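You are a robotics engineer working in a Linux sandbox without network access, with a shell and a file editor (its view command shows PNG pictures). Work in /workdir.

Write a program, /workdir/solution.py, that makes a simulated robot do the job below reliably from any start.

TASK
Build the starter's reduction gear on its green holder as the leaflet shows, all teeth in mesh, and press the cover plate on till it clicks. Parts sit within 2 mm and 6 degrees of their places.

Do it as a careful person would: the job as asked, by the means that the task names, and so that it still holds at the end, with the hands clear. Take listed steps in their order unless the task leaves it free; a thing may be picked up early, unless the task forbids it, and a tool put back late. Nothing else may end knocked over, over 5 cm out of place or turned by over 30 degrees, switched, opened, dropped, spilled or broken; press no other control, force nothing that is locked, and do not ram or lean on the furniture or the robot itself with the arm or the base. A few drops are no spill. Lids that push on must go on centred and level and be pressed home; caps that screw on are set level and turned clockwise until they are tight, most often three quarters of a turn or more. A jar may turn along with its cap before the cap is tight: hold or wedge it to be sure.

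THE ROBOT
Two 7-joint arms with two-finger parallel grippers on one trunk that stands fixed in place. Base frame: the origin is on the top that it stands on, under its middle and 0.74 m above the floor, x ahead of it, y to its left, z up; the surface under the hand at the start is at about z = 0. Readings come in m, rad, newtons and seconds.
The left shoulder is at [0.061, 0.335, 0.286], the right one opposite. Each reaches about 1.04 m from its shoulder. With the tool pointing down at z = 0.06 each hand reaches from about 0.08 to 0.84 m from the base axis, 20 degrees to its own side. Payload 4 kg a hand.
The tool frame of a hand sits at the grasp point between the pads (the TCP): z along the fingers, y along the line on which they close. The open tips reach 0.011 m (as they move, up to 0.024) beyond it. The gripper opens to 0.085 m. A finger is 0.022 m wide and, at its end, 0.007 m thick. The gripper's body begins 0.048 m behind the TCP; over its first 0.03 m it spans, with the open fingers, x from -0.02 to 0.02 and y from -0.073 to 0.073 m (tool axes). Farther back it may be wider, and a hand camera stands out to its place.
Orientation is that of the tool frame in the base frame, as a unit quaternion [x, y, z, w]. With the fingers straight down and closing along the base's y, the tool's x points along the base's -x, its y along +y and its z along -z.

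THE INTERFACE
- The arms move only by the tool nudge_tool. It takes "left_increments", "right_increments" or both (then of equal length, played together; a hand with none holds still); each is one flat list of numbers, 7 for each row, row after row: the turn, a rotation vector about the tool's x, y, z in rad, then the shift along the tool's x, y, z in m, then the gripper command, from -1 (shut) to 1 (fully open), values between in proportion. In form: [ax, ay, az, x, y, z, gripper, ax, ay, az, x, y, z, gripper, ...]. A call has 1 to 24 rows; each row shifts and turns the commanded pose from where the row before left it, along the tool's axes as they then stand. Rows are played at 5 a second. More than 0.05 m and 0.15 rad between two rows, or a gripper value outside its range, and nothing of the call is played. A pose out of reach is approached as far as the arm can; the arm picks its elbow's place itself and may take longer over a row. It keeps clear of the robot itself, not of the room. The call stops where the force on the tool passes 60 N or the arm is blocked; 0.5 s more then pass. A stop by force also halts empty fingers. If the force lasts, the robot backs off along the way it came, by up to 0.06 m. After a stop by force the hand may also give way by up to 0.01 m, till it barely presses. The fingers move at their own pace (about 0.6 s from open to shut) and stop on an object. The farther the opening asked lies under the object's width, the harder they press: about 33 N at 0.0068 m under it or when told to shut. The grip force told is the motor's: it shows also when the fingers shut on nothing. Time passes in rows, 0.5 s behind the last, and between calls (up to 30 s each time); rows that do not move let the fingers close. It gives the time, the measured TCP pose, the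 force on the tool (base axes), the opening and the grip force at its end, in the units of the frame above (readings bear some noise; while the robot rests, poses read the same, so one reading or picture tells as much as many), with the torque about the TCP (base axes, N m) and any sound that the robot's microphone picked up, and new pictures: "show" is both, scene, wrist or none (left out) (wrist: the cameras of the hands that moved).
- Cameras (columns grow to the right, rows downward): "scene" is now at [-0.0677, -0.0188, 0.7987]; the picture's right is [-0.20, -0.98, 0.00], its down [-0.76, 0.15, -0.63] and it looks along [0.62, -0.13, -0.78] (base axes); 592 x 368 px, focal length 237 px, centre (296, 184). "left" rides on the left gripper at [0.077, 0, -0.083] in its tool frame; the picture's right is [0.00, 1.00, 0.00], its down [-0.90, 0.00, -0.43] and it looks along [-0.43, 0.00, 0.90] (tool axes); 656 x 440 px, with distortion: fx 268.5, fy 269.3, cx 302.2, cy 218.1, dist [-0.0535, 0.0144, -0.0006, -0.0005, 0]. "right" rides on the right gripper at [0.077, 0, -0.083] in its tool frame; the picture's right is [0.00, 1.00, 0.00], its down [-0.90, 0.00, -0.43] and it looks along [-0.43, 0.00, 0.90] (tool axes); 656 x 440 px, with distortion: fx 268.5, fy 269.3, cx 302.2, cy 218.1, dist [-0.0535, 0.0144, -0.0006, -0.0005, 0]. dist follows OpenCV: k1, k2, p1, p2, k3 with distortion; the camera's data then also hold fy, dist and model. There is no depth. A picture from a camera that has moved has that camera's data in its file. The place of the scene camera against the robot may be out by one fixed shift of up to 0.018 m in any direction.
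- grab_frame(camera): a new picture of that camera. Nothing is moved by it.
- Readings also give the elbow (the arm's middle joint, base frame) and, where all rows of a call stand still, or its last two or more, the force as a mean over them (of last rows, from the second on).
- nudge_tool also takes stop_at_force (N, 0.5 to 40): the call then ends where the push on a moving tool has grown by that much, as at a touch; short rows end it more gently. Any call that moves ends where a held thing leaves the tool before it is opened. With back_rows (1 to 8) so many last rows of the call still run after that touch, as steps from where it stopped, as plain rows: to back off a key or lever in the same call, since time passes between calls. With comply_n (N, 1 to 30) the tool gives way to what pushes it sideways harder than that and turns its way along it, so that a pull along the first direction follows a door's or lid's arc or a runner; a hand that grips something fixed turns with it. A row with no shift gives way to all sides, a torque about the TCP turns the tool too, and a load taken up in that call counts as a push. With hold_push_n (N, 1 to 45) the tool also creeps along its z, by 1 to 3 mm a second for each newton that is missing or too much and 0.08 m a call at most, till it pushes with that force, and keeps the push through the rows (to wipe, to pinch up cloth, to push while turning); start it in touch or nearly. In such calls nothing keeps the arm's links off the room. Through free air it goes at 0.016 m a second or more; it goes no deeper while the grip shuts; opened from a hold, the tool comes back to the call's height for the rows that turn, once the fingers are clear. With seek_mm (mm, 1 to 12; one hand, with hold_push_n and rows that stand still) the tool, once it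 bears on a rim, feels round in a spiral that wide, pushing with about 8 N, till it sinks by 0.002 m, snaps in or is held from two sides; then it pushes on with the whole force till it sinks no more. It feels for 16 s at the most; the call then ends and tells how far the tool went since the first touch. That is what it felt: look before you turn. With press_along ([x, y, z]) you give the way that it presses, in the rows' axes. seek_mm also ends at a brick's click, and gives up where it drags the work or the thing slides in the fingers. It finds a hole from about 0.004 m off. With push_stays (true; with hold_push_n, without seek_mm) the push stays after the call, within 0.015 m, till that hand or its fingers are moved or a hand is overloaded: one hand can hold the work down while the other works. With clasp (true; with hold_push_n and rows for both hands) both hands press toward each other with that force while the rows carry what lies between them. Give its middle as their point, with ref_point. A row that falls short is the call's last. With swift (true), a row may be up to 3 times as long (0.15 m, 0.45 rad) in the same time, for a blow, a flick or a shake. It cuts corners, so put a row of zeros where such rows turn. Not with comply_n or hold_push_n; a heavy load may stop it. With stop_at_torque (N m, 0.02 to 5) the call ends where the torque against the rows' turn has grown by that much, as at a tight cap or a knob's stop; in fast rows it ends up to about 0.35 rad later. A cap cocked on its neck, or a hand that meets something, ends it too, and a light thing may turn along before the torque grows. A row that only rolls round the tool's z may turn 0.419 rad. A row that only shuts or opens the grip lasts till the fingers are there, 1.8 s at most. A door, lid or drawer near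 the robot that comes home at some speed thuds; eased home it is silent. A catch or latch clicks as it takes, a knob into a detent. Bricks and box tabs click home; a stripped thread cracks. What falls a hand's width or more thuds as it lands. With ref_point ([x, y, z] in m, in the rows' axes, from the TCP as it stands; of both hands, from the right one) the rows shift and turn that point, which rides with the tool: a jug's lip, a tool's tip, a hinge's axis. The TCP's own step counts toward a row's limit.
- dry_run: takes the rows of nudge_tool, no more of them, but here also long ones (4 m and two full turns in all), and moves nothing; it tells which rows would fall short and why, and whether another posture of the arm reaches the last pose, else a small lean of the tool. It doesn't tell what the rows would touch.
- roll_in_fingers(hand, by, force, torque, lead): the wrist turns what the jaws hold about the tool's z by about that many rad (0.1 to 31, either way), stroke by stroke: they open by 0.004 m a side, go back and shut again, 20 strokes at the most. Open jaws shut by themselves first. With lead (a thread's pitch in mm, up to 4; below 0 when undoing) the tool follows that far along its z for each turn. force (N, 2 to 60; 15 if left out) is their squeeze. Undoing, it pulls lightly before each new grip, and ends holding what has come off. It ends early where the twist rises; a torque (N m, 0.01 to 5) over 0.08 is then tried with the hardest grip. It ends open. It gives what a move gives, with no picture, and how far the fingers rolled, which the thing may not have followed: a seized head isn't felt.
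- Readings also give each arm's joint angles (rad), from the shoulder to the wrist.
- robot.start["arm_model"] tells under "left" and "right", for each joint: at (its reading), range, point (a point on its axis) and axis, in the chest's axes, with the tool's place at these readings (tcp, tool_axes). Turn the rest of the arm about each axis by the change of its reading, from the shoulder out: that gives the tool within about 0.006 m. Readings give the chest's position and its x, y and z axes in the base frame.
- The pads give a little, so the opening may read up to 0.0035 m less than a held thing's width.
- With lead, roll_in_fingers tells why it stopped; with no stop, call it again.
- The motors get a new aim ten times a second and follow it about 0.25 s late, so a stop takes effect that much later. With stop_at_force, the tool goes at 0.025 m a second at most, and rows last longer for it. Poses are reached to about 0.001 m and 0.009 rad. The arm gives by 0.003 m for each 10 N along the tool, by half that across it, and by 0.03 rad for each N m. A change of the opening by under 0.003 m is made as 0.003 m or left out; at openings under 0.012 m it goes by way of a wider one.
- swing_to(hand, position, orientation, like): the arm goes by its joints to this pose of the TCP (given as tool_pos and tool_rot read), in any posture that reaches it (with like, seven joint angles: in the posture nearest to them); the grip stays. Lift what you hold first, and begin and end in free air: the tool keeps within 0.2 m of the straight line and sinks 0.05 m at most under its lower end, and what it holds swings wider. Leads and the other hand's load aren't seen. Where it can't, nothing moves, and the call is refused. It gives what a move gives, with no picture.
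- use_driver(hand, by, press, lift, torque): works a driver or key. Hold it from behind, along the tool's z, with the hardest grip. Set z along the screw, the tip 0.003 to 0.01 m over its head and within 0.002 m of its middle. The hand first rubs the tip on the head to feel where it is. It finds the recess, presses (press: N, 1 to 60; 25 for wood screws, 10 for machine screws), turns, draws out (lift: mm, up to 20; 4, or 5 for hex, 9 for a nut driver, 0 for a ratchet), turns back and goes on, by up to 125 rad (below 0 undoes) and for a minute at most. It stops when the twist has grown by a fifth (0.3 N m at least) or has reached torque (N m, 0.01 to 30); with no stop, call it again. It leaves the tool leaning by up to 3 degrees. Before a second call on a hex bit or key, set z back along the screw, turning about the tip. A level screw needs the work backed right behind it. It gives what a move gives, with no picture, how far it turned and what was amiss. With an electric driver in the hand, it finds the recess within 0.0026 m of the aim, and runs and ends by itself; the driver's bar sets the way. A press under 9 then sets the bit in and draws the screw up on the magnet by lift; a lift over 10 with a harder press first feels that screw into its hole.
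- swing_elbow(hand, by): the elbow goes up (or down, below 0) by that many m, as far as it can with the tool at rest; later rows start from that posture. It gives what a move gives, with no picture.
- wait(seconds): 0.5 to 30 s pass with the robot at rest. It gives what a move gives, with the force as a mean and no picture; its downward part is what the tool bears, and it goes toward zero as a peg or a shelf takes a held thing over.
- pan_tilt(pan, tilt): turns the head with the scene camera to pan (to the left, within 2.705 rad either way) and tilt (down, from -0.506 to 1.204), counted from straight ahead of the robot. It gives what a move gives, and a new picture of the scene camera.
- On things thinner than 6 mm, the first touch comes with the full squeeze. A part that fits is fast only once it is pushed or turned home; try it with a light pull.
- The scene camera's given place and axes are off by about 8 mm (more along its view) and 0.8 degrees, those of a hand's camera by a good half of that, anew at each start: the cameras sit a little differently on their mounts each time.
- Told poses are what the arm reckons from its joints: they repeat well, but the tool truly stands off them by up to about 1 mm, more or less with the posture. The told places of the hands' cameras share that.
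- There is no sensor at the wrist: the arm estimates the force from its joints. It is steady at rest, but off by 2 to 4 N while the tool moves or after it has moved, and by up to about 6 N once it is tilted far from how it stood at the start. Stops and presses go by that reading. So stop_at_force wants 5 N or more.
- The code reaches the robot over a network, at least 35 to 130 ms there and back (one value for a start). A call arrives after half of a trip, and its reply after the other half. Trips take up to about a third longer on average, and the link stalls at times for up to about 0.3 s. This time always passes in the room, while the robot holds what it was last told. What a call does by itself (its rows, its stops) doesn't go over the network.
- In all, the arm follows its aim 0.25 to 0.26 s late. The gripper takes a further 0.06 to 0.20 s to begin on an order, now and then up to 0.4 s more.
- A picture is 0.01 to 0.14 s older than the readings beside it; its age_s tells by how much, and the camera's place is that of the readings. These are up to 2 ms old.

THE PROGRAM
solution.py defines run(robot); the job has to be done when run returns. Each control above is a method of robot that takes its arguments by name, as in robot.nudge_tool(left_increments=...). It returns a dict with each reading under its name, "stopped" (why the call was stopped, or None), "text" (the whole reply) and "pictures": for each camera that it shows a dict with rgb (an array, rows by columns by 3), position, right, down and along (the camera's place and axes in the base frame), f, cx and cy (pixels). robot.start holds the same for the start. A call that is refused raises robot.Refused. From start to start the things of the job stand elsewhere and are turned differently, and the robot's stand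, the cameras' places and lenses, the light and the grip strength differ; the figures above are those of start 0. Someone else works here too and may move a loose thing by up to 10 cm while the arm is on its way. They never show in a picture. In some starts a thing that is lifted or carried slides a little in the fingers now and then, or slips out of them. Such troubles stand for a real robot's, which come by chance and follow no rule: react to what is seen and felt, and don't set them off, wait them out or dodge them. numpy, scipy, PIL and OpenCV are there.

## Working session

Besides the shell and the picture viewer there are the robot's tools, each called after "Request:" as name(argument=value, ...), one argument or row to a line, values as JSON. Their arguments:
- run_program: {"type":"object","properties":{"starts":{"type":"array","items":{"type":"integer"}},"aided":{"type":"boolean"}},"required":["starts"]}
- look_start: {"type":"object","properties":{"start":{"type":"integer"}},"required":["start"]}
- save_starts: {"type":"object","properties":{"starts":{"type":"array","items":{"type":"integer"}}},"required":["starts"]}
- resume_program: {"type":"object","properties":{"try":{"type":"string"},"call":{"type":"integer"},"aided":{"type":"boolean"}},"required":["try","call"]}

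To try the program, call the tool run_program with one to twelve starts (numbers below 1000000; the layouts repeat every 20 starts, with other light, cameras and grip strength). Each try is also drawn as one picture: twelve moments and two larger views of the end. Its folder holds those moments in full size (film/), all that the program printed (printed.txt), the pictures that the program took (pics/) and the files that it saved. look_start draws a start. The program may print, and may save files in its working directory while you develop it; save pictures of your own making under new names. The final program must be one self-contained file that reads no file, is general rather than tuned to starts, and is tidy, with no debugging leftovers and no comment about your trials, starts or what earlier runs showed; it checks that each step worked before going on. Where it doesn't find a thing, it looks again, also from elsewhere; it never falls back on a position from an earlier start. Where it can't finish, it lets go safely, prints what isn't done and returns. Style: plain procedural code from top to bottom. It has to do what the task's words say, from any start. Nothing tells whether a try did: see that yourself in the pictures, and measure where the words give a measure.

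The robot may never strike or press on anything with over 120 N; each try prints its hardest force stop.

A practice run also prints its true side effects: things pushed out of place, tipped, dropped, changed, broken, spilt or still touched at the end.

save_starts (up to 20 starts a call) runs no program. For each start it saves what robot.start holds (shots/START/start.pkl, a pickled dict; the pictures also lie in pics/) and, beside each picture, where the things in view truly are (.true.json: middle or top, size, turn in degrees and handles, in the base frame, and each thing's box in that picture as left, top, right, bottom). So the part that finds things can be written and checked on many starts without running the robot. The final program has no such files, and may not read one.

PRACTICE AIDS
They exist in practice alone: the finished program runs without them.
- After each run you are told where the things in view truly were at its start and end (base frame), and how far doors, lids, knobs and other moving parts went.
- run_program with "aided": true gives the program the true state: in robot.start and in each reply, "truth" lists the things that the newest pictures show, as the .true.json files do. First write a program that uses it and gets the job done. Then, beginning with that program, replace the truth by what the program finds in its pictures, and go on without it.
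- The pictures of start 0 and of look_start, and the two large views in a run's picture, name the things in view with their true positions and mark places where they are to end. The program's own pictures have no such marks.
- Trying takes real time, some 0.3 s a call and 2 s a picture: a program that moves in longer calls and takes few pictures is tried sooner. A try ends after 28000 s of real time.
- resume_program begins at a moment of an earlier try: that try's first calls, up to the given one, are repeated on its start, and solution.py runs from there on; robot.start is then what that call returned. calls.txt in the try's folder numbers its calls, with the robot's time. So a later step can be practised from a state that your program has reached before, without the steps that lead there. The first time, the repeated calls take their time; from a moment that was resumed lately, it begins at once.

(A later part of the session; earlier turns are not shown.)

```bash
cd /workdir && cat src/20_motion.py src/30_vision.py
```

```text
# ---------------------------------------------------------------- moving the hands

def pose(x, y, z, yaw=0.0, pitch=0.0, roll=0.0):
    return np.array([x, y, z, yaw, pitch, roll], float)


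def axes_of(q):
    return Rotation.from_euler('ZYX', q[3:]).as_matrix() @ FINGERS_DOWN


def raised(q, by):
    return q + pose(0, 0, by)


def at_height(q, z):
    return raised(q, z - q[2])


def tip_reach(width):
    """How far the finger tips stand beyond the grasp point at this opening."""
    return math.sqrt(57.5 ** 2 - (37 - (OPEN - width) / 2) ** 2) - 33


def middle_yaw(hand, xy):
    """The yaw at which the wrist is half way through its range."""
    x, y = xy[:2] - SHOULDER[hand]
    return math.atan2(y, x) + SIDE[hand] * math.pi


def measured(hand):
    """The hand's pose as read, its yaw counted on through whole turns of the wrist."""
    reply = state['reply']
    turn = Rotation.from_quat(reply[hand + '_tool_rot']).as_matrix() @ FINGERS_DOWN
    q = np.r_[np.array(reply[hand + '_tool_pos']) * 1000, Rotation.from_matrix(turn).as_euler('ZYX')]
    q[3] = nearest(q[3], middle_yaw(hand, q) - SIDE[hand] * reply[hand + '_joint angles'][6])
    return q


def opening(hand):
    return state['reply'][hand + '_width'] * 1000


def is_at(hand, q):
    return (np.abs(measured(hand) - q) < pose(2.5, 2.5, 2.5, 0.03, 0.03, 0.03)).all()


def stations(start, poses, step, turn):
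    path = [start]
    for goal in poses:
        way = goal - path[-1]
        count = max(1, math.ceil(max(np.linalg.norm(way[:3]) / step, np.abs(way[3:]).sum() / turn)))
        path += list(np.linspace(path[-1], goal, count + 1)[1:])
    return path


def increments(hand, path):
    grip = float(np.clip(2 * state['width'][hand] / OPEN - 1, -1, 1))
    rows = []
    for a, b in zip(path, path[1:]):
        back = axes_of(a).T
        rows += [*Rotation.from_matrix(back @ axes_of(b)).as_rotvec(), *(back @ (b - a)[:3] / 1000), grip]
    return {hand + '_increments': [float(value) for value in rows]}


def play(hand, path, **options):
    state['reply'] = state['robot'].nudge_tool(**increments(hand, path), **options)
    state['heard'] += ' ' + str(state['reply'].get('heard', ''))
    if not is_at(OTHER[hand], state['aim'][OTHER[hand]]):
        state['aim'][OTHER[hand]] = measured(OTHER[hand])
    return state['reply']['stopped']


def move(hand, poses, step=45.0, show='none', **options):
    """Takes the hand through the poses and tells whether it came to the last of them."""
    ahead = stations(state['aim'][hand], poses, step, 0.14)[1:]
    retries = 2
    while ahead:
        part, ahead = ahead[:23], ahead[23:]
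        stopped = play(hand, [state['aim'][hand], *part, part[-1]], show='none' if ahead else show, **options)
        here = measured(hand)
        miss = here - part[-1]
        if not stopped and is_at(hand, part[-1]):
            state['aim'][hand] = part[-1] + (0.3 if np.abs(miss).max() < 1.3 else 1) * miss
            continue
        state['aim'][hand] = here
        if stopped or not retries:
            return False
        retries -= 1
        passed = int(np.argmin([np.linalg.norm((q - here) * pose(1, 1, 1, 300, 300, 300)) for q in part]))
        ahead = stations(here, part[passed:] + ahead, 45.01, 0.1401)[1:]
    return True


def lift_elbow(hand):
    """Brings the elbow back to the top of its swing, from which it drifts as the hand moves about."""
    shoulder, twist = state['reply'][hand + '_joint angles'][1:3]
    if abs(twist) > 0.7 and shoulder > 0.15 and state['aim'][hand][2] > SKY - 10:
        state['reply'] = state['robot'].swing_elbow(hand=hand, by=0.2)


def reachable(hand, poses):
    path = stations(state['aim'][hand], poses, 400.0, 1.6)
    try:
        return 'every row is in reach' in state['robot'].dry_run(**increments(hand, path))['text']
    except state['robot'].Refused:
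        return False


def route(hand, start, goal, height):
    """Up to the height, across to above the goal and down to it; round the hand's own shoulder, if that is near."""
    across = np.linspace(at_height(start, max(start[2], height)), at_height(goal, max(goal[2], height)), 7)
    out = across[:, :2] - SHOULDER[hand]
    radius, bearing = np.linalg.norm(out, axis=1), np.arctan2(out[:, 1], out[:, 0])
    if radius.min() > min(280, radius[0], radius[-1]) - 5:
        return [across[0], across[-1], goal]
    across[:, :2] = SHOULDER[hand] + [polar(*place) for place in np.linspace((radius[0], bearing[0]),
                                                                             (radius[-1], bearing[-1]), 7)]
    return [*across, goal]


def set_fingers(hand, width, show='none'):
    state['width'][hand] = width
    play(hand, [state['aim'][hand]] * 3, show=show)


def trim(hand, goal, tolerance, lead=(0, 0, 0)):
    """Steps the hand about till the point that it leads (in its own axes) reads this close to where it should be."""
    for _ in range(4):
        miss = moved(np.array(lead), frame(goal)) - moved(np.array(lead), frame(measured(hand)))
        if np.hypot(*miss[:2]) < tolerance:
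            return
        aim = goal + pose(*(0.3 * miss[:2]), 0)
        move(hand, [raised(aim, 2), aim])


def bear_down(hand, force, **options):
    """Pushes straight down with this force."""
    down = axes_of(state['aim'][hand]).T @ [0, 0, -1]
    play(hand, [state['aim'][hand]] * 7, hold_push_n=force, press_along=[float(part) for part in down], **options)
    state['aim'][hand] = measured(hand)


# ---------------------------------------------------------------- pictures

def picture(camera):
    """The newest picture of a camera, with the place from which it was taken."""
    view = dict(state['reply']['pictures'][camera], camera=camera)
    u, _, v = np.linalg.svd(np.stack([view['right'], view['down'], view['along']], axis=1))
    view['told'] = u @ v
    view['tones'] = cv2.GaussianBlur(16 * np.sqrt(view['rgb'].astype(np.float32) + 8), (0, 0), 0.6)
    if camera == 'scene':
        view.update(eye=np.array(view['position']) * 1000, axes=view['told'], fy=view['f'], dist=np.zeros(5),
                    clear=np.ones(view['rgb'].shape[:2], np.uint8))
        return view
    view.update(tool=measured(camera), width=opening(camera))
    return tinted(masked(mounted(view, state['mount'].get(camera))))


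def mounted(view, mount):
    """The view with the camera's mount (a shift from the grasp point and a small turn) applied."""
    if mount is None:
        mount = np.r_[(np.array(view['position']) * 1000 - view['tool'][:3]) @ view['told'], 0, 0, 0]
    return dict(view, mount=mount, eye=view['tool'][:3] + view['told'] @ mount[:3],
                axes=view['told'] @ Rotation.from_rotvec(mount[3:]).as_matrix())


def project(view, points):
    q = (points - view['eye']) @ view['axes']
    depth = np.maximum(q[..., 2], 0.45 * np.linalg.norm(q, axis=-1))
    x, y = q[..., 0] / depth, q[..., 1] / depth
    k1, k2, p1, p2, k3 = view['dist']
    r2 = x * x + y * y
    scale = 1 + r2 * (k1 + r2 * (k2 + r2 * k3))
    return np.stack([view['cx'] + view['f'] * (x * scale + 2 * p1 * x * y + p2 * (r2 + 2 * x * x)),
                     view['cy'] + view['fy'] * (y * scale + p1 * (r2 + 2 * y * y) + 2 * p2 * x * y)], axis=-1)


def in_base(outline, tool):
    turn = axes_of(tool)
    return np.c_[outline[:, :3] @ turn.T + tool[:3], outline[:, 3:] @ turn.T]


def masked(view):
    """Marks the pixels that the hand's own fingers, and what they hold, leave clear."""
    tip, half = tip_reach(view['width']), view['width'] / 2
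    blocks = [[(x, side * y, z) for x in (-wide, wide) for y, z in corners] for side in (-1, 1) for wide, corners in (
        (11.5, [(half, tip + 0.5), (half + 8, tip + 0.5), (half, tip - 38), (half + 13, tip - 38)]),
        (20, [(half, tip - 39), (half + 28, tip - 39), (73, -70), (8, -70)]))]
    blocks.append([(x, y, z) for x in (-25, 25) for y in (-38, 38) for z in (-48, -75)])
    clear = np.ones(view['rgb'].shape[:2], np.uint8)
    for block in blocks:
        pixels = project(view, np.array(block) @ axes_of(view['tool']).T + view['tool'][:3])
        cv2.fillConvexPoly(clear, cv2.convexHull(np.round(pixels).astype(np.int32)), 0)
    open_view = clear.copy()
    if state.get('held'):
        pixels = project(view, moved(load_points(), frame(view['tool'])))
        cv2.fillConvexPoly(clear, cv2.convexHull(np.round(pixels).astype(np.int32)), 0)
    return dict(view, clear=clear, past_fingers=open_view)


def sample(image, pixels, how=cv2.INTER_LINEAR):
    pixels = np.asarray(pixels, np.float32)
    if pixels.ndim == 2:
        return sample(image, pixels[None], how)[0]
    return cv2.remap(image, pixels[..., 0], pixels[..., 1], how)


def find_edges(view, outline, reach):
    """For each point of the outline: the nearby edge in the picture, its normal, and how distinct it is."""
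    pixels = project(view, outline[:, :3])
    along = project(view, outline[:, :3] + 0.1 * outline[:, 3:]) - pixels
    along /= np.linalg.norm(along, axis=1, keepdims=True) + 1e-9
    normal = along[:, ::-1] * [1, -1]
    steps = np.arange(-reach - 0.75, reach + 0.8, 0.25)
    across = pixels[:, None] + steps[:, None] * normal[:, None]
    profile = sum(sample(view['tones'], across + shift * along[:, None], cv2.INTER_CUBIC) for shift in (-0.8, 0, 0.8))
    slope = np.linalg.norm(profile[:, 4:] - profile[:, :-4], axis=2) / 3
    steps = steps[3:-3]
    peaks = (slope[:, 1:-1] >= slope[:, 2:]) & (slope[:, 1:-1] > slope[:, :-2])
    best = np.argmax(peaks * slope[:, 1:-1] * np.exp(-(steps / reach) ** 2), axis=1)
    each = np.arange(len(best))
    a, b, c = (slope[each, best + k] for k in range(3))
    offset = steps[best] + 0.25 * np.clip(0.5 * (a - c) / np.minimum(a - 2 * b + c, -1e-6), -1, 1)
    seen = sample(view['clear'], across[:, [0, -1]], cv2.INTER_NEAREST).min(axis=1) > 0
    return pixels + offset[:, None] * normal, normal, seen * peaks[each, best] * np.clip(b / 12, 0, 1), seen


def fit(scene, guess, spread, reaches=(3, 2, 1.5, 1.5)):
    """Adjusts the numbers till the outlines of scene(numbers), pairs of view and outline, lie on edges.

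    The spread says how far each number may be from its guess. Gives the numbers, and the share of
    the outlines in sight that found its edges.
    """
    guess, spread = np.array(guess, float), np.array(spread, float)
    shift = np.zeros(len(guess))

    def misses(shift):
        pairs = scene(guess + shift * spread)
        return np.concatenate([np.sum((project(view, outline[:, :3]) - pixels) * normal, axis=1)
                               for (view, outline), (pixels, normal, _, _) in zip(pairs, found)])

    def softened(shift):
        miss = 4 * weights * misses(shift) / reach
        return np.r_[reach / 4 * np.sign(miss) * np.sqrt(np.log1p(miss * miss)), 0.3 * shift]

    for reach in reaches:
        found = [find_edges(view, outline, reach) for view, outline in scene(guess + shift * spread)]
        weights = np.concatenate([edges[2] for edges in found])
        shift = least_squares(softened, shift, max_nfev=6).x
    in_sight = sum(edges[3].sum() for edges in found)
    return guess + shift * spread, np.sum(weights * np.exp(-misses(shift) ** 2)) / max(in_sight, 0.3 * len(weights))


def overhead(view, centre, half, z, cell, layer='tones'):
    """The level z of the picture as seen from above (x along the rows), and how well each cell is seen."""
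    steps = np.arange(-half, half + cell / 2, cell)
    x, y = np.meshgrid(centre[0] + steps, centre[1] + steps, indexing='ij')
    points = np.stack([x, y, np.full_like(x, z)], axis=-1)
    pixels = project(view, points)
    steep = (view['eye'][2] - z) / np.linalg.norm(points - view['eye'], axis=-1)
    ahead = (points - view['eye']) @ view['axes'][:, 2] > 0.5 * np.linalg.norm(points - view['eye'], axis=-1)
    seen = sample(cv2.erode(view['clear'], np.ones((7, 7), np.uint8), borderValue=0), pixels, cv2.INTER_NEAREST)
    return sample(view[layer], pixels), (seen * ahead * np.maximum(steep - 0.55, 0)).astype(np.float32), points


def tinted(view):
    """Adds each pixel's warmth, greenness and lightness, counted from those of the table about it."""
    red, green, blue = np.moveaxis(2 * np.log(view['tones']), -1, 0)
    tints = np.stack([red - blue, green - (red + blue) / 2, green], axis=-1)
    image, weight, _ = overhead(dict(view, tints=tints), view['eye'], 250, 0, 6, 'tints')
    table = image[(weight > 0) & (image[..., 0] > 0.15) & (image[..., 0] < 0.72) & (image[..., 1] < 0.1)]
    tints -= np.median(table, axis=0) if len(table) else np.float32([0.43, 0.03, 10.4])
    coarse = tints[::4, ::4]
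    bare = (np.abs(coarse) < [0.17, 0.04, 0.5]).all(axis=2).astype(np.float32)
    drift = cv2.GaussianBlur(coarse * bare[..., None], (0, 0), 12) / (cv2.GaussianBlur(bare, (0, 0), 12) + 0.03)[..., None]
    return dict(view, tints=tints - cv2.resize(drift, tints.shape[1::-1]))


def grain(image):
    """Edges as vectors that turn twice as fast as the edge does, of length 1 where it is distinct."""
    gx, gy = (cv2.Sobel(image, cv2.CV_32F, *order, scale=0.125) for order in ((0, 1), (1, 0)))
    xx, yy, xy = (gx * gx).sum(axis=2), (gy * gy).sum(axis=2), (gx * gy).sum(axis=2)
    return np.stack([xx - yy, 2 * xy], axis=-1) / (xx + yy + 25)[..., None]


def stencil(outline, cell):
    """The outline drawn on cells, in three layers: the two of its grain, and the plain count."""
    half = math.ceil(np.abs(outline[:, :2]).max() / cell) + 2
    kernel = np.zeros((2 * half + 1, 2 * half + 1, 3), np.float32)
    where = np.round(outline[:, :2] / cell).astype(int) + half
    tx, ty = outline[:, 3], outline[:, 4]
    np.add.at(kernel, (where[:, 0], where[:, 1]), np.c_[ty * ty - tx * tx, -2 * tx * ty, np.ones(len(outline))])
    return kernel / len(outline)


def match(views, outlines, centre, half, cell):
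    """How well the best of the outlines, all on one level, fits at each cell round the centre, and which that is."""
    total = weights = 0
    for view in views:
        image, weight, points = overhead(view, centre, half, outlines[0][0, 2], cell)
        total, weights = total + grain(image) * weight[..., None], weights + weight
    field = total / np.maximum(weights, 0.05)[..., None]
    scores = [sum(cv2.filter2D(field[..., k], -1, kernel[..., k], borderType=cv2.BORDER_CONSTANT) for k in range(2))
              for kernel in (stencil(outline, cell) for outline in outlines)]
    return np.max(scores, axis=0), np.argmax(scores, axis=0), points


def peak(score):
    return np.unravel_index(np.argmax(score), score.shape)


def best_cells(score, apart, least, count):
    score = score + 0.01 * cv2.blur(score, (5, 5))
    top = score >= cv2.dilate(score, np.ones((2 * apart + 1, 2 * apart + 1), np.uint8))
    cells = np.argwhere(top & (score > least))
    return [tuple(cell) for cell in cells[np.argsort(-score[tuple(cells.T)])[:count]]]
```

```bash
cd /workdir && cat src/35_room.py src/40_holder.py src/45_search.py
```

```text
# ---------------------------------------------------------------- keeping clear of things

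def surface(thing):
    return moved(BODY[thing['form']['kind']], frame(thing['place']) @ frame(thing['form']['origin']))


def obstacles(but=None):
    fixed = [moved(BODY[name], frame(state[at])) for name, at in
             (('holder', 'holder'), ('wall', 'holder'), ('leaflet', 'leaflet'), ('block', 'block')) if at in state]
    things = [surface(thing) for thing in state['loose'] + state['built'] if thing is not but]
    return np.vstack([BODY['robot'], *fixed, *things])


def hand_points(q, width):
    corners = [(box[i, 0], box[j, 1], box[k, 2]) for box in gripper_boxes(width) for i, j, k in np.ndindex(2, 2, 2)]
    return np.array(corners) @ axes_of(q).T + q[:3]


def room(poses, width, points, load=None):
    """The least gap between the points and the hand, with the points of its load, at any of the poses."""
    boxes = gripper_boxes(width)
    if load is not None:
        load = load @ FINGERS_DOWN
        boxes = np.concatenate([boxes, [[load.min(axis=0), load.max(axis=0)]]])
    least = 100.0
    for q in poses:
        near = (points[np.linalg.norm(points[:, :2] - q[:2], axis=1) < 150 + 330 * np.hypot(*q[4:])] - q[:3]) @ axes_of(q)
        gaps = np.maximum(np.maximum(boxes[:, :1] - near, near - boxes[:, 1:]), 0)
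        over_table = hand_points(q, width)[:, 2].min() - state['holder'][2]
        least = min(least, np.linalg.norm(gaps, axis=2).min(initial=100), 10 * (over_table - 1))
    return least


def load_points():
    """The held part's surface in the hand's axes, or None."""
    return state['held'] and surface(state['held'])


def wound(hand, q):
    return np.r_[q[:3], nearest(q[3], middle_yaw(hand, q)), q[4:]]


def strain(hand, q):
    """How awkward the pose is for the arm: 0 in the middle of its range, 10 or more beyond it."""
    wrist = q[:3] - 310 * axes_of(q)[:, 2]
    stretch = np.linalg.norm(wrist - np.r_[SHOULDER[hand], 286])
    twist = abs(q[3] - middle_yaw(hand, q))
    if not 225 < stretch < 740 or twist > 3.0:
        return 10.0
    return max(0, 300 - stretch) / 40 + max(0, stretch - 600) / 60 + 2 * max(0, twist - 1.9) + 0.05 * twist


def way_to(hand, goal, height=SKY, then=(), but=None):
    """A free way to the goal at that height, straight or else by the holder, or None.

    The arm has to reach all of it, and from there the further poses.
    """
    if strain(hand, goal) >= 10:
        return None
    start, points = state['aim'][hand], obstacles(but)
    leave, arrive = (np.r_[state['holder'][:2], max(height, start[2], goal[2]), q[3:]] for q in (start, goal))
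    for way in (route(hand, start, goal, height), route(hand, start, leave, SKY) + route(hand, arrive, goal, height)):
        free = room(stations(way[0], way[1:], 30, 0.3), state['width'][hand], points, load_points()) >= 1
        if free and reachable(hand, way + list(then)):
            return way
    return None


def go(hand, goal, height=SKY, then=(), but=None, show='none'):
    """Takes the hand to the goal if there is a way, and tells whether it came there."""
    lift_elbow(hand)
    way = way_to(hand, goal, height, then, but)
    return way is not None and move(hand, way, show=show)


def park(hand):
    """Swings the arm as far to its own side as there is room, and tells whether it is out of the way."""
    for turn in np.arange(1.3, -0.9, -0.3):
        for radius, z in ((390, 210), (330, 210), (280, 330)):
            xy = SHOULDER[hand] + polar(radius, state['holder'][3] + SIDE[hand] * turn)
            if go(hand, pose(*xy, z, middle_yaw(hand, xy) - SIDE[hand] * 1.2), z):
                return True
    return False


def take_turn(hand):
    """Tells whether this arm may work, after getting the other one out of its way."""
    if state['at work'] != hand and park(OTHER[hand]):
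        state['at work'] = hand
    return state['at work'] == hand


# ---------------------------------------------------------------- the holder and the cameras' mounts

def spot_holder(view, centre, half):
    """The holder's place (x, y, z, yaw, pitch, roll) in one picture, and how sure that is."""
    image, weight, points = overhead(view, centre, half, 30, 4)
    green = (image[..., 1] - image[..., 0] > 0.06 * image[..., 1]) & (image[..., 1] > image[..., 2]) & (weight > 0)
    amount = cv2.GaussianBlur(green.astype(np.float32), (0, 0), 9)
    if amount.max() < 0.45:
        return None, 0.0
    score, _, points = match([view], [np.vstack([arc(30, 62, 90), arc(17, 62, 50)])], points[peak(amount)], 90, 1.5)
    near, yaws = points[peak(score)], np.arange(0, TURN, 0.04)
    score, best, points = match([view], [turned(oblong(-50, 75, 60, 6, 60, 2), yaw) for yaw in yaws], near, 120, 1.5)
    cell = peak(score * (np.linalg.norm(points[..., :2] - near[:2], axis=-1) < 5))
    return fit(lambda place: [(view, placed(HOLDER, place))], [*points[cell][:2], 0, yaws[best[cell]], 0, 0],
               [5, 5, 5, 0.05, 0.01, 0.01], (5, 3, 2, 1.5))


def calibrate(hand, views):
    """Finds how the hand's camera sits, from pictures of the holder and of the hand's own fingers."""
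    spotted = [(view, *spot_holder(view, state['holder'], 120)) for view in views]
    spotted = [(view, project(view, placed(HOLDER, place)[:, :3])) for view, place, sure in spotted if sure > 0.5]
    if len(spotted) < 4:
        return False
    guess = np.r_[np.mean([view['mount'] for view, _ in spotted], axis=0), state['holder'][:4]]
    spread = np.array([6, 6, 6, 0.012, 0.012, 0.012, 30, 30, 2, 0.1])

    def misses(shift):
        numbers = guess + shift * spread
        points = placed(HOLDER, numbers[6:])[:, :3]
        return np.concatenate([0.2 * (project(mounted(view, numbers[:6]), points) - pixels).ravel()
                               for view, pixels in spotted] + [shift])

    def scene(numbers, fingers):
        pairs, outline = [], placed(HOLDER, numbers[6:])
        for view, _ in spotted:
            view = mounted(view, numbers[:6])
            pairs.append((view, outline))
            if fingers:
                pairs.append((dict(view, clear=np.ones_like(view['clear'])), in_base(FINGERS, view['tool'])))
        return pairs

    numbers = guess + least_squares(misses, np.zeros(10), loss='soft_l1').x * spread
    numbers, _ = fit(lambda numbers: scene(numbers, False), numbers, spread * [1, 1, 1, 1, 1, 1, 1, 1, 0.01, 1])
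    numbers, sure = fit(lambda numbers: scene(numbers, True), numbers, spread, (4, 3, 2, 1.5))
    if sure < 0.5:
        return False
    state['mount'][hand], state['holder seen by'][hand] = numbers[:6], numbers[6:]
    return True


# ---------------------------------------------------------------- finding things in pictures

def tint_shares(views, tints, centre, half, z, cell):
    """For each cell of the level round the centre: how much the views agree that it has each of the tints."""
    total = weights = 0
    for view in views:
        masks = np.dstack([cv2.inRange(view['tints'], *tint) for tint in tints]).astype(np.float32) / 255
        image, weight, points = overhead(dict(view, masks=masks), centre, half, z, cell, 'masks')
        total, weights = total + np.moveaxis(np.atleast_3d(image), 2, 0) * weight ** 2, weights + weight ** 2
    return total / np.maximum(weights, 0.002), points


def along(share, outline, cell):
    return cv2.filter2D(share, -1, stencil(outline, cell)[..., 2], borderType=cv2.BORDER_CONSTANT)


def find_leaflet(views):
    """Notes the middle of the leaflet's foot: a long line with white behind it and none before it."""
    (share,), points = tint_shares(views, [GREY], by_holder(190, 0), 340, 0, 2.5)
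    near = np.linalg.norm(points[..., :2] - by_holder(190, 0), axis=-1) < 120
    best = 0.5
    for yaw in state['holder'][3] + np.arange(-0.2, 0.2, 0.02):
        behind, before = (along(share, turned(edge((x, -210, 0), (x, 210, 0), 200), yaw), 2.5) for x in (4, -4))
        score = (behind - before) * near
        if score.max() > best:
            best, state['leaflet'] = score.max(), np.r_[points[peak(score)], yaw]


def find_block(views):
    """Notes the place of the wooden block that holds the sun gear."""
    yaws, centre = np.arange(0, TURN / 2, 0.04), by_holder(-80, 0)
    score, best, points = match(views, [turned(BLOCK, yaw) for yaw in yaws], centre, 500, 2)
    (wood,), _ = tint_shares(views, [WOOD], centre, 500, 63, 2)
    score = score * (along(wood, arc(22, 0, 60), 2) > 0.5)
    if score.max() > 0.42:
        state['block'] = np.r_[points[peak(score)][:2], 0, yaws[best[peak(score)]]]


def seen_from(name, xy):
    """The spot in the axes of the holder, the block or the leaflet."""
    return moved(np.r_[xy[:2], 0], np.linalg.inv(frame(state[name])))[:2]


def ground(shape, xy):
    """The height of what the form would rest on at this spot, or None if it could not be there."""
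    (x, y), (behind, beside) = seen_from('holder', xy), seen_from('leaflet', xy)
    on_block = 'block' in state and (np.abs(seen_from('block', xy)) < (65, 30)).all()
    on_tower, on_bolt = math.hypot(x, y) < 34, math.hypot(abs(x - 12.5) - 50.5, abs(y) - 48) < 10
    if on_tower or on_bolt or behind > (0 if abs(beside) < 230 else 150):
        return None
    if shape is STANDING['sun']:
        return 0 if np.linalg.norm(state.get('block', xy)[:2] - xy) < 160 else None
    if on_block and shape['around'] < 30:
        return 63
    return 6 if -50 < x < 75 and abs(y) < 60 else 0


def patches(shape, views, centre, half):
    """Spots where the form's tint lies on bare ground as it would on the part, each with how much so."""
    cell, spots = 1.5 if half < 200 else 2.0, []
    face, around = np.vstack([arc(radius, 0, 90) for radius in shape['face']]), arc(shape['around'], 0, 90)
    levels = [(0, centre, half)]
    if 'block' in state and shape['kind'] in state['may lie']:
        levels.append((63, state['block'], 100))
    for rise, middle, wide in levels:
        (share, wood, green), points = tint_shares(views, [shape['tint'], WOOD, GREEN], middle, wide, shape['level'] + rise, cell)
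        score = (along(share, face, cell) - along(share, around, cell)) * np.minimum(2 * along(wood + green, around, cell), 1)
        for spot in best_cells(score, round(min(shape['around'], 30) / cell), 0.3, 80):
            height = ground(shape, points[spot][:2])
            if height is not None and abs(height - rise) < 10:
                spots.append((score[spot], np.r_[points[spot][:2], height]))
    return sorted(spots, key=lambda spot: -spot[0])[:10]


def stands_out(thing, view):
    """How much of a narrow band round the thing's silhouette shows bare ground."""
    body = np.zeros_like(view['clear'])
    cv2.fillConvexPoly(body, cv2.convexHull(np.round(project(view, surface(thing))).astype(np.int32)), 1)
    band = (cv2.dilate(body, np.ones((9, 9))) > cv2.dilate(body, np.ones((3, 3)))) & (view['clear'] > 0)
    bare = cv2.inRange(view['tints'], *WOOD) | cv2.inRange(view['tints'], *GREEN)
    return np.count_nonzero(bare[band]) / max(1, band.sum())


def sharpest(views, point):
    """The view that shows the point best, or None."""
    seeing = [view for view in views if overhead(view, point, 12, point[2], 12)[1].min() > 0]
    return min(seeing, key=lambda view: view['eye'][2] + 2 * np.linalg.norm(view['eye'][:2] - point[:2]), default=None)


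def flattened(outline, view, near, level):
    """The outline, if it stood near that spot, as the view throws it on the level."""
    scale = (view['eye'][2] - level) / (view['eye'][2] - outline[:, 2:3])
    under = view['eye'][:2] - near[:2]
    return np.c_[under + (outline[:, :2] - under) * scale, np.full(len(outline), level), outline[:, 3:]]


def refine(shape, views, place):
    """The form's place, fitted to the views, and how well it fits. It counts as upright unless it clearly leans."""
    def scene(place):
        return [(view, placed(shape['outline'], place)) for view in views]

    if shape['tilt']:
        place, sure = fit(scene, place, [3, 3, 1, 0.1, shape['tilt'], shape['tilt']])
        if np.hypot(*place[4:]) > 0.08:
            return place, sure
        top = moved(np.array([0, 0, shape['level']]), frame(place))
        place = pose(*top[:2], floor_of(views[0]['camera']), place[3])
    return fit(scene, place, [3, 3, 0.2 + 8 * shape['tilt'], 0.1 * bool(shape['period']), 0, 0])


def pin_down(shape, view, near):
    """The thing of this form that fits best close to a spot, with how sure that is."""
    floor, size = floor_of(view['camera']) + near[2], np.abs(shape['outline'][:, :2]).max()
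    cell, slack = min(max(size / 40, 0.5), 1.3), 4 + size / 2
    yaws = np.arange(0, shape['period'] or 0.01, min(0.12, 2 * cell / size))
    outlines = [flattened(placed(shape['outline'], [0, 0, floor, yaw]), view, near, shape['level'] + floor) for yaw in yaws]
    score, best, points = match([view], outlines, near, 1.2 * size + slack, cell)
    score = score * (np.linalg.norm(points[..., :2] - near[:2], axis=-1) < slack)
    found = []
    for spot in best_cells(score, 1, 0.7 * score.max() - 0.01, 3):
        place, sure = refine(shape, [view], pose(*points[spot][:2], floor, yaws[best[spot]]))
        if shape['around'] < 30 and size < 30:
            sure *= stands_out({'form': shape, 'place': place}, view)
        found.append({'form': shape, 'place': place, 'sure': sure})
    return max(found, key=lambda thing: thing['sure'])


def search(kind, views, centre, half):
    """The things of this kind that the views show round the centre, the surest first."""
    found, wanted = [], PARTS[kind]['count'] - built(kind)
    others = [thing for thing in state['loose'] if thing['form']['kind'] != kind and thing['sure'] > 0.7]
    for shape in FORMS:
        sought = shape is STANDING[kind] or shape['kind'] == kind and kind in state['may lie']
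        for share, near in patches(shape, views, centre, half) if sought else ():
            view = sharpest(views, near + [0, 0, shape['level']])
            if view and sum(thing['sure'] > 0.84 for thing in found) < wanted:
                thing = pin_down(shape, view, near)
                thing['sure'] *= min(1, share / 0.75) ** 0.5 * (1 if shape is STANDING[kind] else 0.9)
                found += [] if listed(thing, others) else [thing]
    found.sort(key=lambda thing: -thing['sure'])
    return [thing for k, thing in enumerate(found) if thing['sure'] > 0.45 and not listed(thing, found[:k])]


def listed(thing, things):
    """Whether one of the things takes up this one's spot."""
    return any(np.linalg.norm(np.vstack([surface(other), other['place'][:3]])[:, :2] - thing['place'][:2], axis=1).min() < 8
               for other in things)


def tooth_angle(view, place):
    """The direction of one of a planet's 18 teeth."""
    circles = np.stack([placed(arc(radius, 11.5, 180), np.r_[place[:3], 0])[:, :3] for radius in (10.4, 10.9, 11.4)])
    shade = sample(view['tones'], project(view, circles), cv2.INTER_CUBIC)[..., 2].mean(axis=0)
    return np.angle(np.sum(shade * np.exp(18j * (np.arange(180) + 0.5) * TURN / 180))) / 18
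```

```bash
cd /workdir && cat src/50_survey.py src/60_pick.py
```

```text
# ---------------------------------------------------------------- looking about

def by_holder(x, y):
    return moved(np.array([x, y, 0]), frame(state['holder']))[:2]


def holder_for(hand):
    """The holder's place as this hand reckons it."""
    return state['holder seen by'].get(hand, state['holder'])


def floor_of(hand):
    return holder_for(hand)[2]


def camera_over(xy, z, yaw):
    """The pose at this height that brings the hand's camera right over the point."""
    return pose(*(xy[:2] + polar(77, yaw)), z, yaw)


def look(hand, q, height=SKY):
    """The picture that the hand's camera takes at the pose, or None if it doesn't get there."""
    return picture(hand) if go(hand, q, height, show='wrist') else None


def look_down(hand, xy, yaw, z=SKY, back=0):
    """A picture of the spot from as nearly above it as the hand can; best at this yaw, and this far back."""
    for more, up in ((0, 0), (50, 0), (-30, 70), (100, 40), (160, 90)):
        for turn in (0, 0.5, -0.5, 1.1, -1.1, 1.8, -1.8, 2.6, -2.6):
            q = wound(hand, camera_over(xy[:2] - polar(back + more, yaw + turn), z + up, yaw + turn))
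            view = strain(hand, q) < 2.2 and room([q], OPEN, BODY['robot']) > 40 and look(hand, q, z)
            if view:
                return view
    return None


def find_holder():
    """Looks for the holder in the pictures at hand, then with the head turned this way and that."""
    views = [picture(camera) for camera in state['reply']['pictures']]
    for pan in (0.0, 0.6, -0.6, None):
        place, sure = max((spot_holder(view, (320, 0), 400) for view in views), key=lambda found: found[1])
        if sure > 0.5:
            state['holder'] = np.r_[place[:2], 0, nearest(place[3], 0)]
            state['leaflet'] = np.r_[by_holder(150, 0), state['holder'][2:]]
            return True
        if pan is not None:
            state['reply'] = state['robot'].pan_tilt(pan=pan, tilt=1.0)
            views = [picture('scene')]
    return False


def survey(hand):
    """Pictures all round the holder and of the hand's side of the table. The first also show the camera's mount."""
    side, middle = SIDE[hand], middle_yaw(hand, state['holder'])
    if not take_turn(hand):
        return []
    views = []
    for turn, z, back in ((-2.3, 265, 30), (-1.5, 140, 0), (-0.8, 265, -30), (0.0, 140, 60), (0.8, 265, 30),
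                          (1.6, 140, 0), (2.3, 265, -30)):
        yaw = middle + side * turn
        views.append(look(hand, camera_over(state['holder'][:2] - polar(back, yaw), z, yaw)))
    if hand not in state['mount'] and calibrate(hand, [view for view in views if view]):
        state['holder'] = state['holder seen by'][hand]
    for q in (pose(190, side * 90, 265, side * 2.6), pose(340, side * 330, 265, side * 2.7),
              camera_over(by_holder(40, side * 280), 265, state['holder'][3] + side * TURN / 4)):
        views.append(look(hand, wound(hand, q), 265))
    return [mounted(view, state['mount'][hand]) for view in views if view and hand in state['mount']]


def take_stock():
    """Looks over the whole table and lists the loose things on it."""
    views = [view for hand in sorted(HANDS, key=lambda hand: hand != state['at work']) for view in survey(hand)]
    if not views:
        return
    find_leaflet(views)
    find_block(views)
    state['loose'] = []
    for kind in sorted(PARTS, key=lambda kind: kind == 'damper'):
        if built(kind) < PARTS[kind]['count']:
            note(search(kind, views, by_holder(-80, 0), 500), PARTS[kind]['count'] - built(kind) + 1)


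def look_about(hand, kind, spot):
    """Lists the things of this kind that two high pictures show round the spot."""
    state['width'][hand] = OPEN
    state['may lie'].add(kind)
    views = [look_down(hand, spot, middle_yaw(hand, spot) + turn, 240, 40) for turn in (-TURN / 4, TURN / 4)]
    found = search(kind, [view for view in views if view], spot, 260) if any(views) else []
    note(found, 2)


def note(things, most):
    """Adds the most promising of the things to the list."""
    new = [thing for thing in things if promise(thing) > 0.3 and not listed(thing, state['loose'])]
    state['loose'] += sorted(new, key=promise, reverse=True)[:most]


def promise(thing):
    """How likely the thing is one of the gear's parts, which lie about its holder, and is to be had."""
    away = np.linalg.norm(thing['place'][:2] - state['holder'][:2])
    return thing['sure'] - away / 2500 - max(0, away - 420) / 400 - 0.1 * thing.get('misses', 0)


def built(kind):
    return sum(thing['form']['kind'] == kind for thing in state['built'])


# ---------------------------------------------------------------- picking a part up

SPARE = 12.0  # how much wider than a part the fingers open to take it


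def lean_of(matrix):
    return math.acos(np.clip(matrix[2, 2], -1, 1))


def grasp_options(thing):
    """The ways (detour, cost, hand, pose) to close on the thing without touching anything else, the best first.

    The detour is 0 if the part can go straight into the gear, 1 if it has first to be stood on the table,
    and 2 if it has first to be laid somewhere else.
    """
    shape, points, options = thing['form'], obstacles(thing), []
    for x, y, z, yaw in shape['grips']:
        for lean in (0, 0.3, -0.3, 0.6, -0.6, 0.8, -0.8):
            grasp = frame([x, y, z, yaw, lean]) @ frame([-4 * np.sign(lean), 0, tip_reach(shape['width']) - shape['bite']])
            slant = lean_of(np.linalg.inv(frame(shape['origin'])) @ grasp)
            detour = 0 if slant < PARTS[shape['kind']]['lean'] else 1 if slant < 0.9 else 2
            q = place_of(frame(thing['place']) @ grasp)
            costs = {hand: strain(hand, wound(hand, q)) for hand in HANDS}
            if min(costs.values()) >= 10:
                continue
            gap = room([q, raised(q, 40)], shape['width'] + SPARE, points)
            for hand, cost in costs.items():
                if cost < 10 and gap > 1.5:
                    cost += abs(lean) + 2 * slant + max(0, 10 - gap) / 4 + 0.7 * (hand != state['at work'])
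                    options.append((detour, cost + 0.1 * abs(wound(hand, q)[3] - state['aim'][hand][3]), hand, wound(hand, q)))
    return sorted(options, key=lambda option: option[:2])


def over(q, thing):
    return at_height(q, max(q[2] + thing['form']['bite'] + 19, 120))


def choose_grasp(thing):
    """The hand, its pose and the detour of the best grasp that an arm reaches, or None."""
    options = grasp_options(thing)
    for detour, hand in dict.fromkeys((option[0], option[2]) for option in options):
        poses = [option[3] for option in options if option[0] == detour and option[2] == hand]
        for q in poses[:16] if take_turn(hand) else ():
            state['width'][hand] = thing['form']['width'] + SPARE
            if way_to(hand, over(q, thing), then=[q], but=thing):
                return hand, q, detour
    return None


def revisit(thing, view):
    """Strikes the thing off the list, and lists it anew if the close picture shows it there or near by."""
    state['loose'] = [other for other in state['loose'] if other is not thing]
    if view is None:
        return None
    kind, near = thing['form']['kind'], thing['place'][:2]
    seen = pin_down(thing['form'], view, np.r_[near, ground(thing['form'], near) or 0])
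    if seen['sure'] < 0.7:
        found = [seen] + search(kind, [view], near, 130)
        seen = max(found, key=lambda seen: seen['sure'] - 0.2 * (np.linalg.norm(seen['place'][:2] - near) > 20))
    if seen['sure'] < 0.55 or promise(seen) < 0.3:
        return None
    seen['misses'] = thing.get('misses', 0)
    if seen['form'] is STANDING['planet']:
        seen['place'][3] = tooth_angle(view, seen['place'])
    state['loose'] = [other for other in state['loose'] if not listed(other, [seen])] + [seen]
    return seen


def holds(hand):
    return state['held'] is not None and abs(opening(hand) - state['held']['form']['width']) < 2


def withdraw(hand, width, z=SKY):
    """Opens the fingers this far and draws them straight up."""
    set_fingers(hand, width)
    state['held'] = None
    move(hand, [at_height(state['aim'][hand], max(z, state['aim'][hand][2] + 20))], step=25)


def aloft(q):
    """The pose, at the height at which the held part passes over the gear."""
    return at_height(q, max(SKY, (125 if built('sun') else 110) + q[2] - moved(load_points(), frame(q))[:, 2].min()))


def grasp(hand, q, thing, above):
    """Comes down over the thing, makes sure that it still lies there, closes on it and lifts it."""
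    shape = thing['form']
    relation = np.linalg.inv(frame(thing['place'])) @ frame(q)
    state['width'][hand] = shape['width'] + SPARE
    hover = raised(q, shape['bite'] + 14)
    if not (go(hand, over(q, thing), then=[q], but=thing)
            and move(hand, [hover], step=15, show='wrist', stop_at_force=12)):
        return withdraw(hand, state['width'][hand])
    close = picture(hand)
    place, sure = refine(shape, [close], thing['place'])
    if sure < 0.4 or np.abs(place_of(frame(place) @ relation) - q)[:2].max() > 3:
        return withdraw(hand, state['width'][hand])
    thing['place'], _ = refine(shape, [above, close], thing['place'])
    target = place_of(frame(thing['place']) @ relation)
    q = np.r_[target[:3], nearest(target[3], q[3]), target[4:]]
    move(hand, [at_height(q, hover[2]), q], step=5, stop_at_force=9)
    if measured(hand)[2] > q[2] + 2.5:
        return withdraw(hand, state['width'][hand])
    set_fingers(hand, max(0.0, shape['width'] - 8))
    miss = place_of(np.linalg.inv(frame(measured(hand))) @ frame(q))
    state['held'] = {'form': shape, 'place': place_of(frame(miss * pose(1, 0, 1, 0, 1, 0)) @ np.linalg.inv(relation))}
    if not holds(hand):
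        return withdraw(hand, shape['width'] + SPARE)
    state['loose'] = [other for other in state['loose'] if other is not thing]
    move(hand, [raised(q, 8)], step=4)
    move(hand, [aloft(q)], step=25)


def fetch(kind):
    """Finds a part of this kind and lifts it. Gives the hand and the detour, or None."""
    if not any(thing['form']['kind'] == kind and promise(thing) > 0.3 for thing in state['loose']):
        state['may lie'].add(kind)
        take_stock()
    thing = max((thing for thing in state['loose'] if thing['form']['kind'] == kind), key=promise, default=None)
    if thing is None:
        return None
    plan = choose_grasp(thing)
    for _ in range(4):
        hand = state['at work']
        state['width'][hand] = OPEN
        above = look_down(hand, thing['place'], (plan[1] if plan else state['aim'][hand])[3])
        expected, thing = thing['place'], revisit(thing, above)
        if thing is None:
            return look_about(hand, kind, expected)
        plan = choose_grasp(thing)
        if plan and plan[0] == hand and np.linalg.norm(thing['place'][:2] - expected[:2]) < 25:
            grasp(hand, plan[1], thing, above)
            if state['held']:
                return hand, plan[2]
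    thing['misses'] += 1
    return None


def put_down(hand):
    """Sets the held part on a free patch of the table, standing if the hand can lean so far."""
    held, points, options = state['held'], obstacles(), []
    kind, floor = held['form']['kind'], floor_of(hand)
    move(hand, [aloft(state['aim'][hand])], step=25)
    spots = [by_holder(x, y) for x in range(-190, 101, 35) for y in range(-280, 281, 35)]
    gaps = [np.linalg.norm(points[points[:, 2] < SKY, :2] - xy, axis=1).min() for xy in spots]
    size = np.abs(held['form']['outline'][:, :2]).max()
    rests = [(held['form'], frame(held['place']))]
    if kind not in ('carrier', 'sun'):
        rests.insert(0, (STANDING[kind], frame(held['place']) @ frame(held['form']['origin'])))
    for rank, (shape, relation) in enumerate(rests):
        for xy, gap in zip(spots, gaps):
            for yaw in np.arange(0, TURN, TURN / 8) if gap > size + 25 else ():
                q = wound(hand, place_of(frame([*xy, floor, yaw]) @ np.linalg.inv(relation)))
                foot = moved(load_points(), frame(q))[:, 2].min()
                fall = max(0, foot + 2.5 - hand_points(q, held['form']['width'])[:, 2].min())
                cost = strain(hand, q) + strain(hand, wound(hand, pose(*xy, 30))) + max(0, size + 80 - gap) / 30
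                cost += 5 * rank + max(0, fall - 8) + 0.2 * abs(q[3] - state['aim'][hand][3])
                options.append((cost, raised(q, floor - foot + fall), shape, pose(*xy, floor, yaw)))
    for _, q, shape, place in sorted(options, key=lambda option: option[0])[:40]:
        if room([q], held['form']['width'] + SPARE, points) > 3 and go(hand, raised(q, 40), aloft(q)[2], then=[q]):
            move(hand, [raised(q, 6)], step=10, stop_at_force=9)
            move(hand, [raised(q, -1)], step=2, stop_at_force=6)
            state['loose'].append({'form': shape, 'place': place, 'sure': 1.0})
            break
        if not holds(hand):
            break
    withdraw(hand, held['form']['width'] + SPARE)
```

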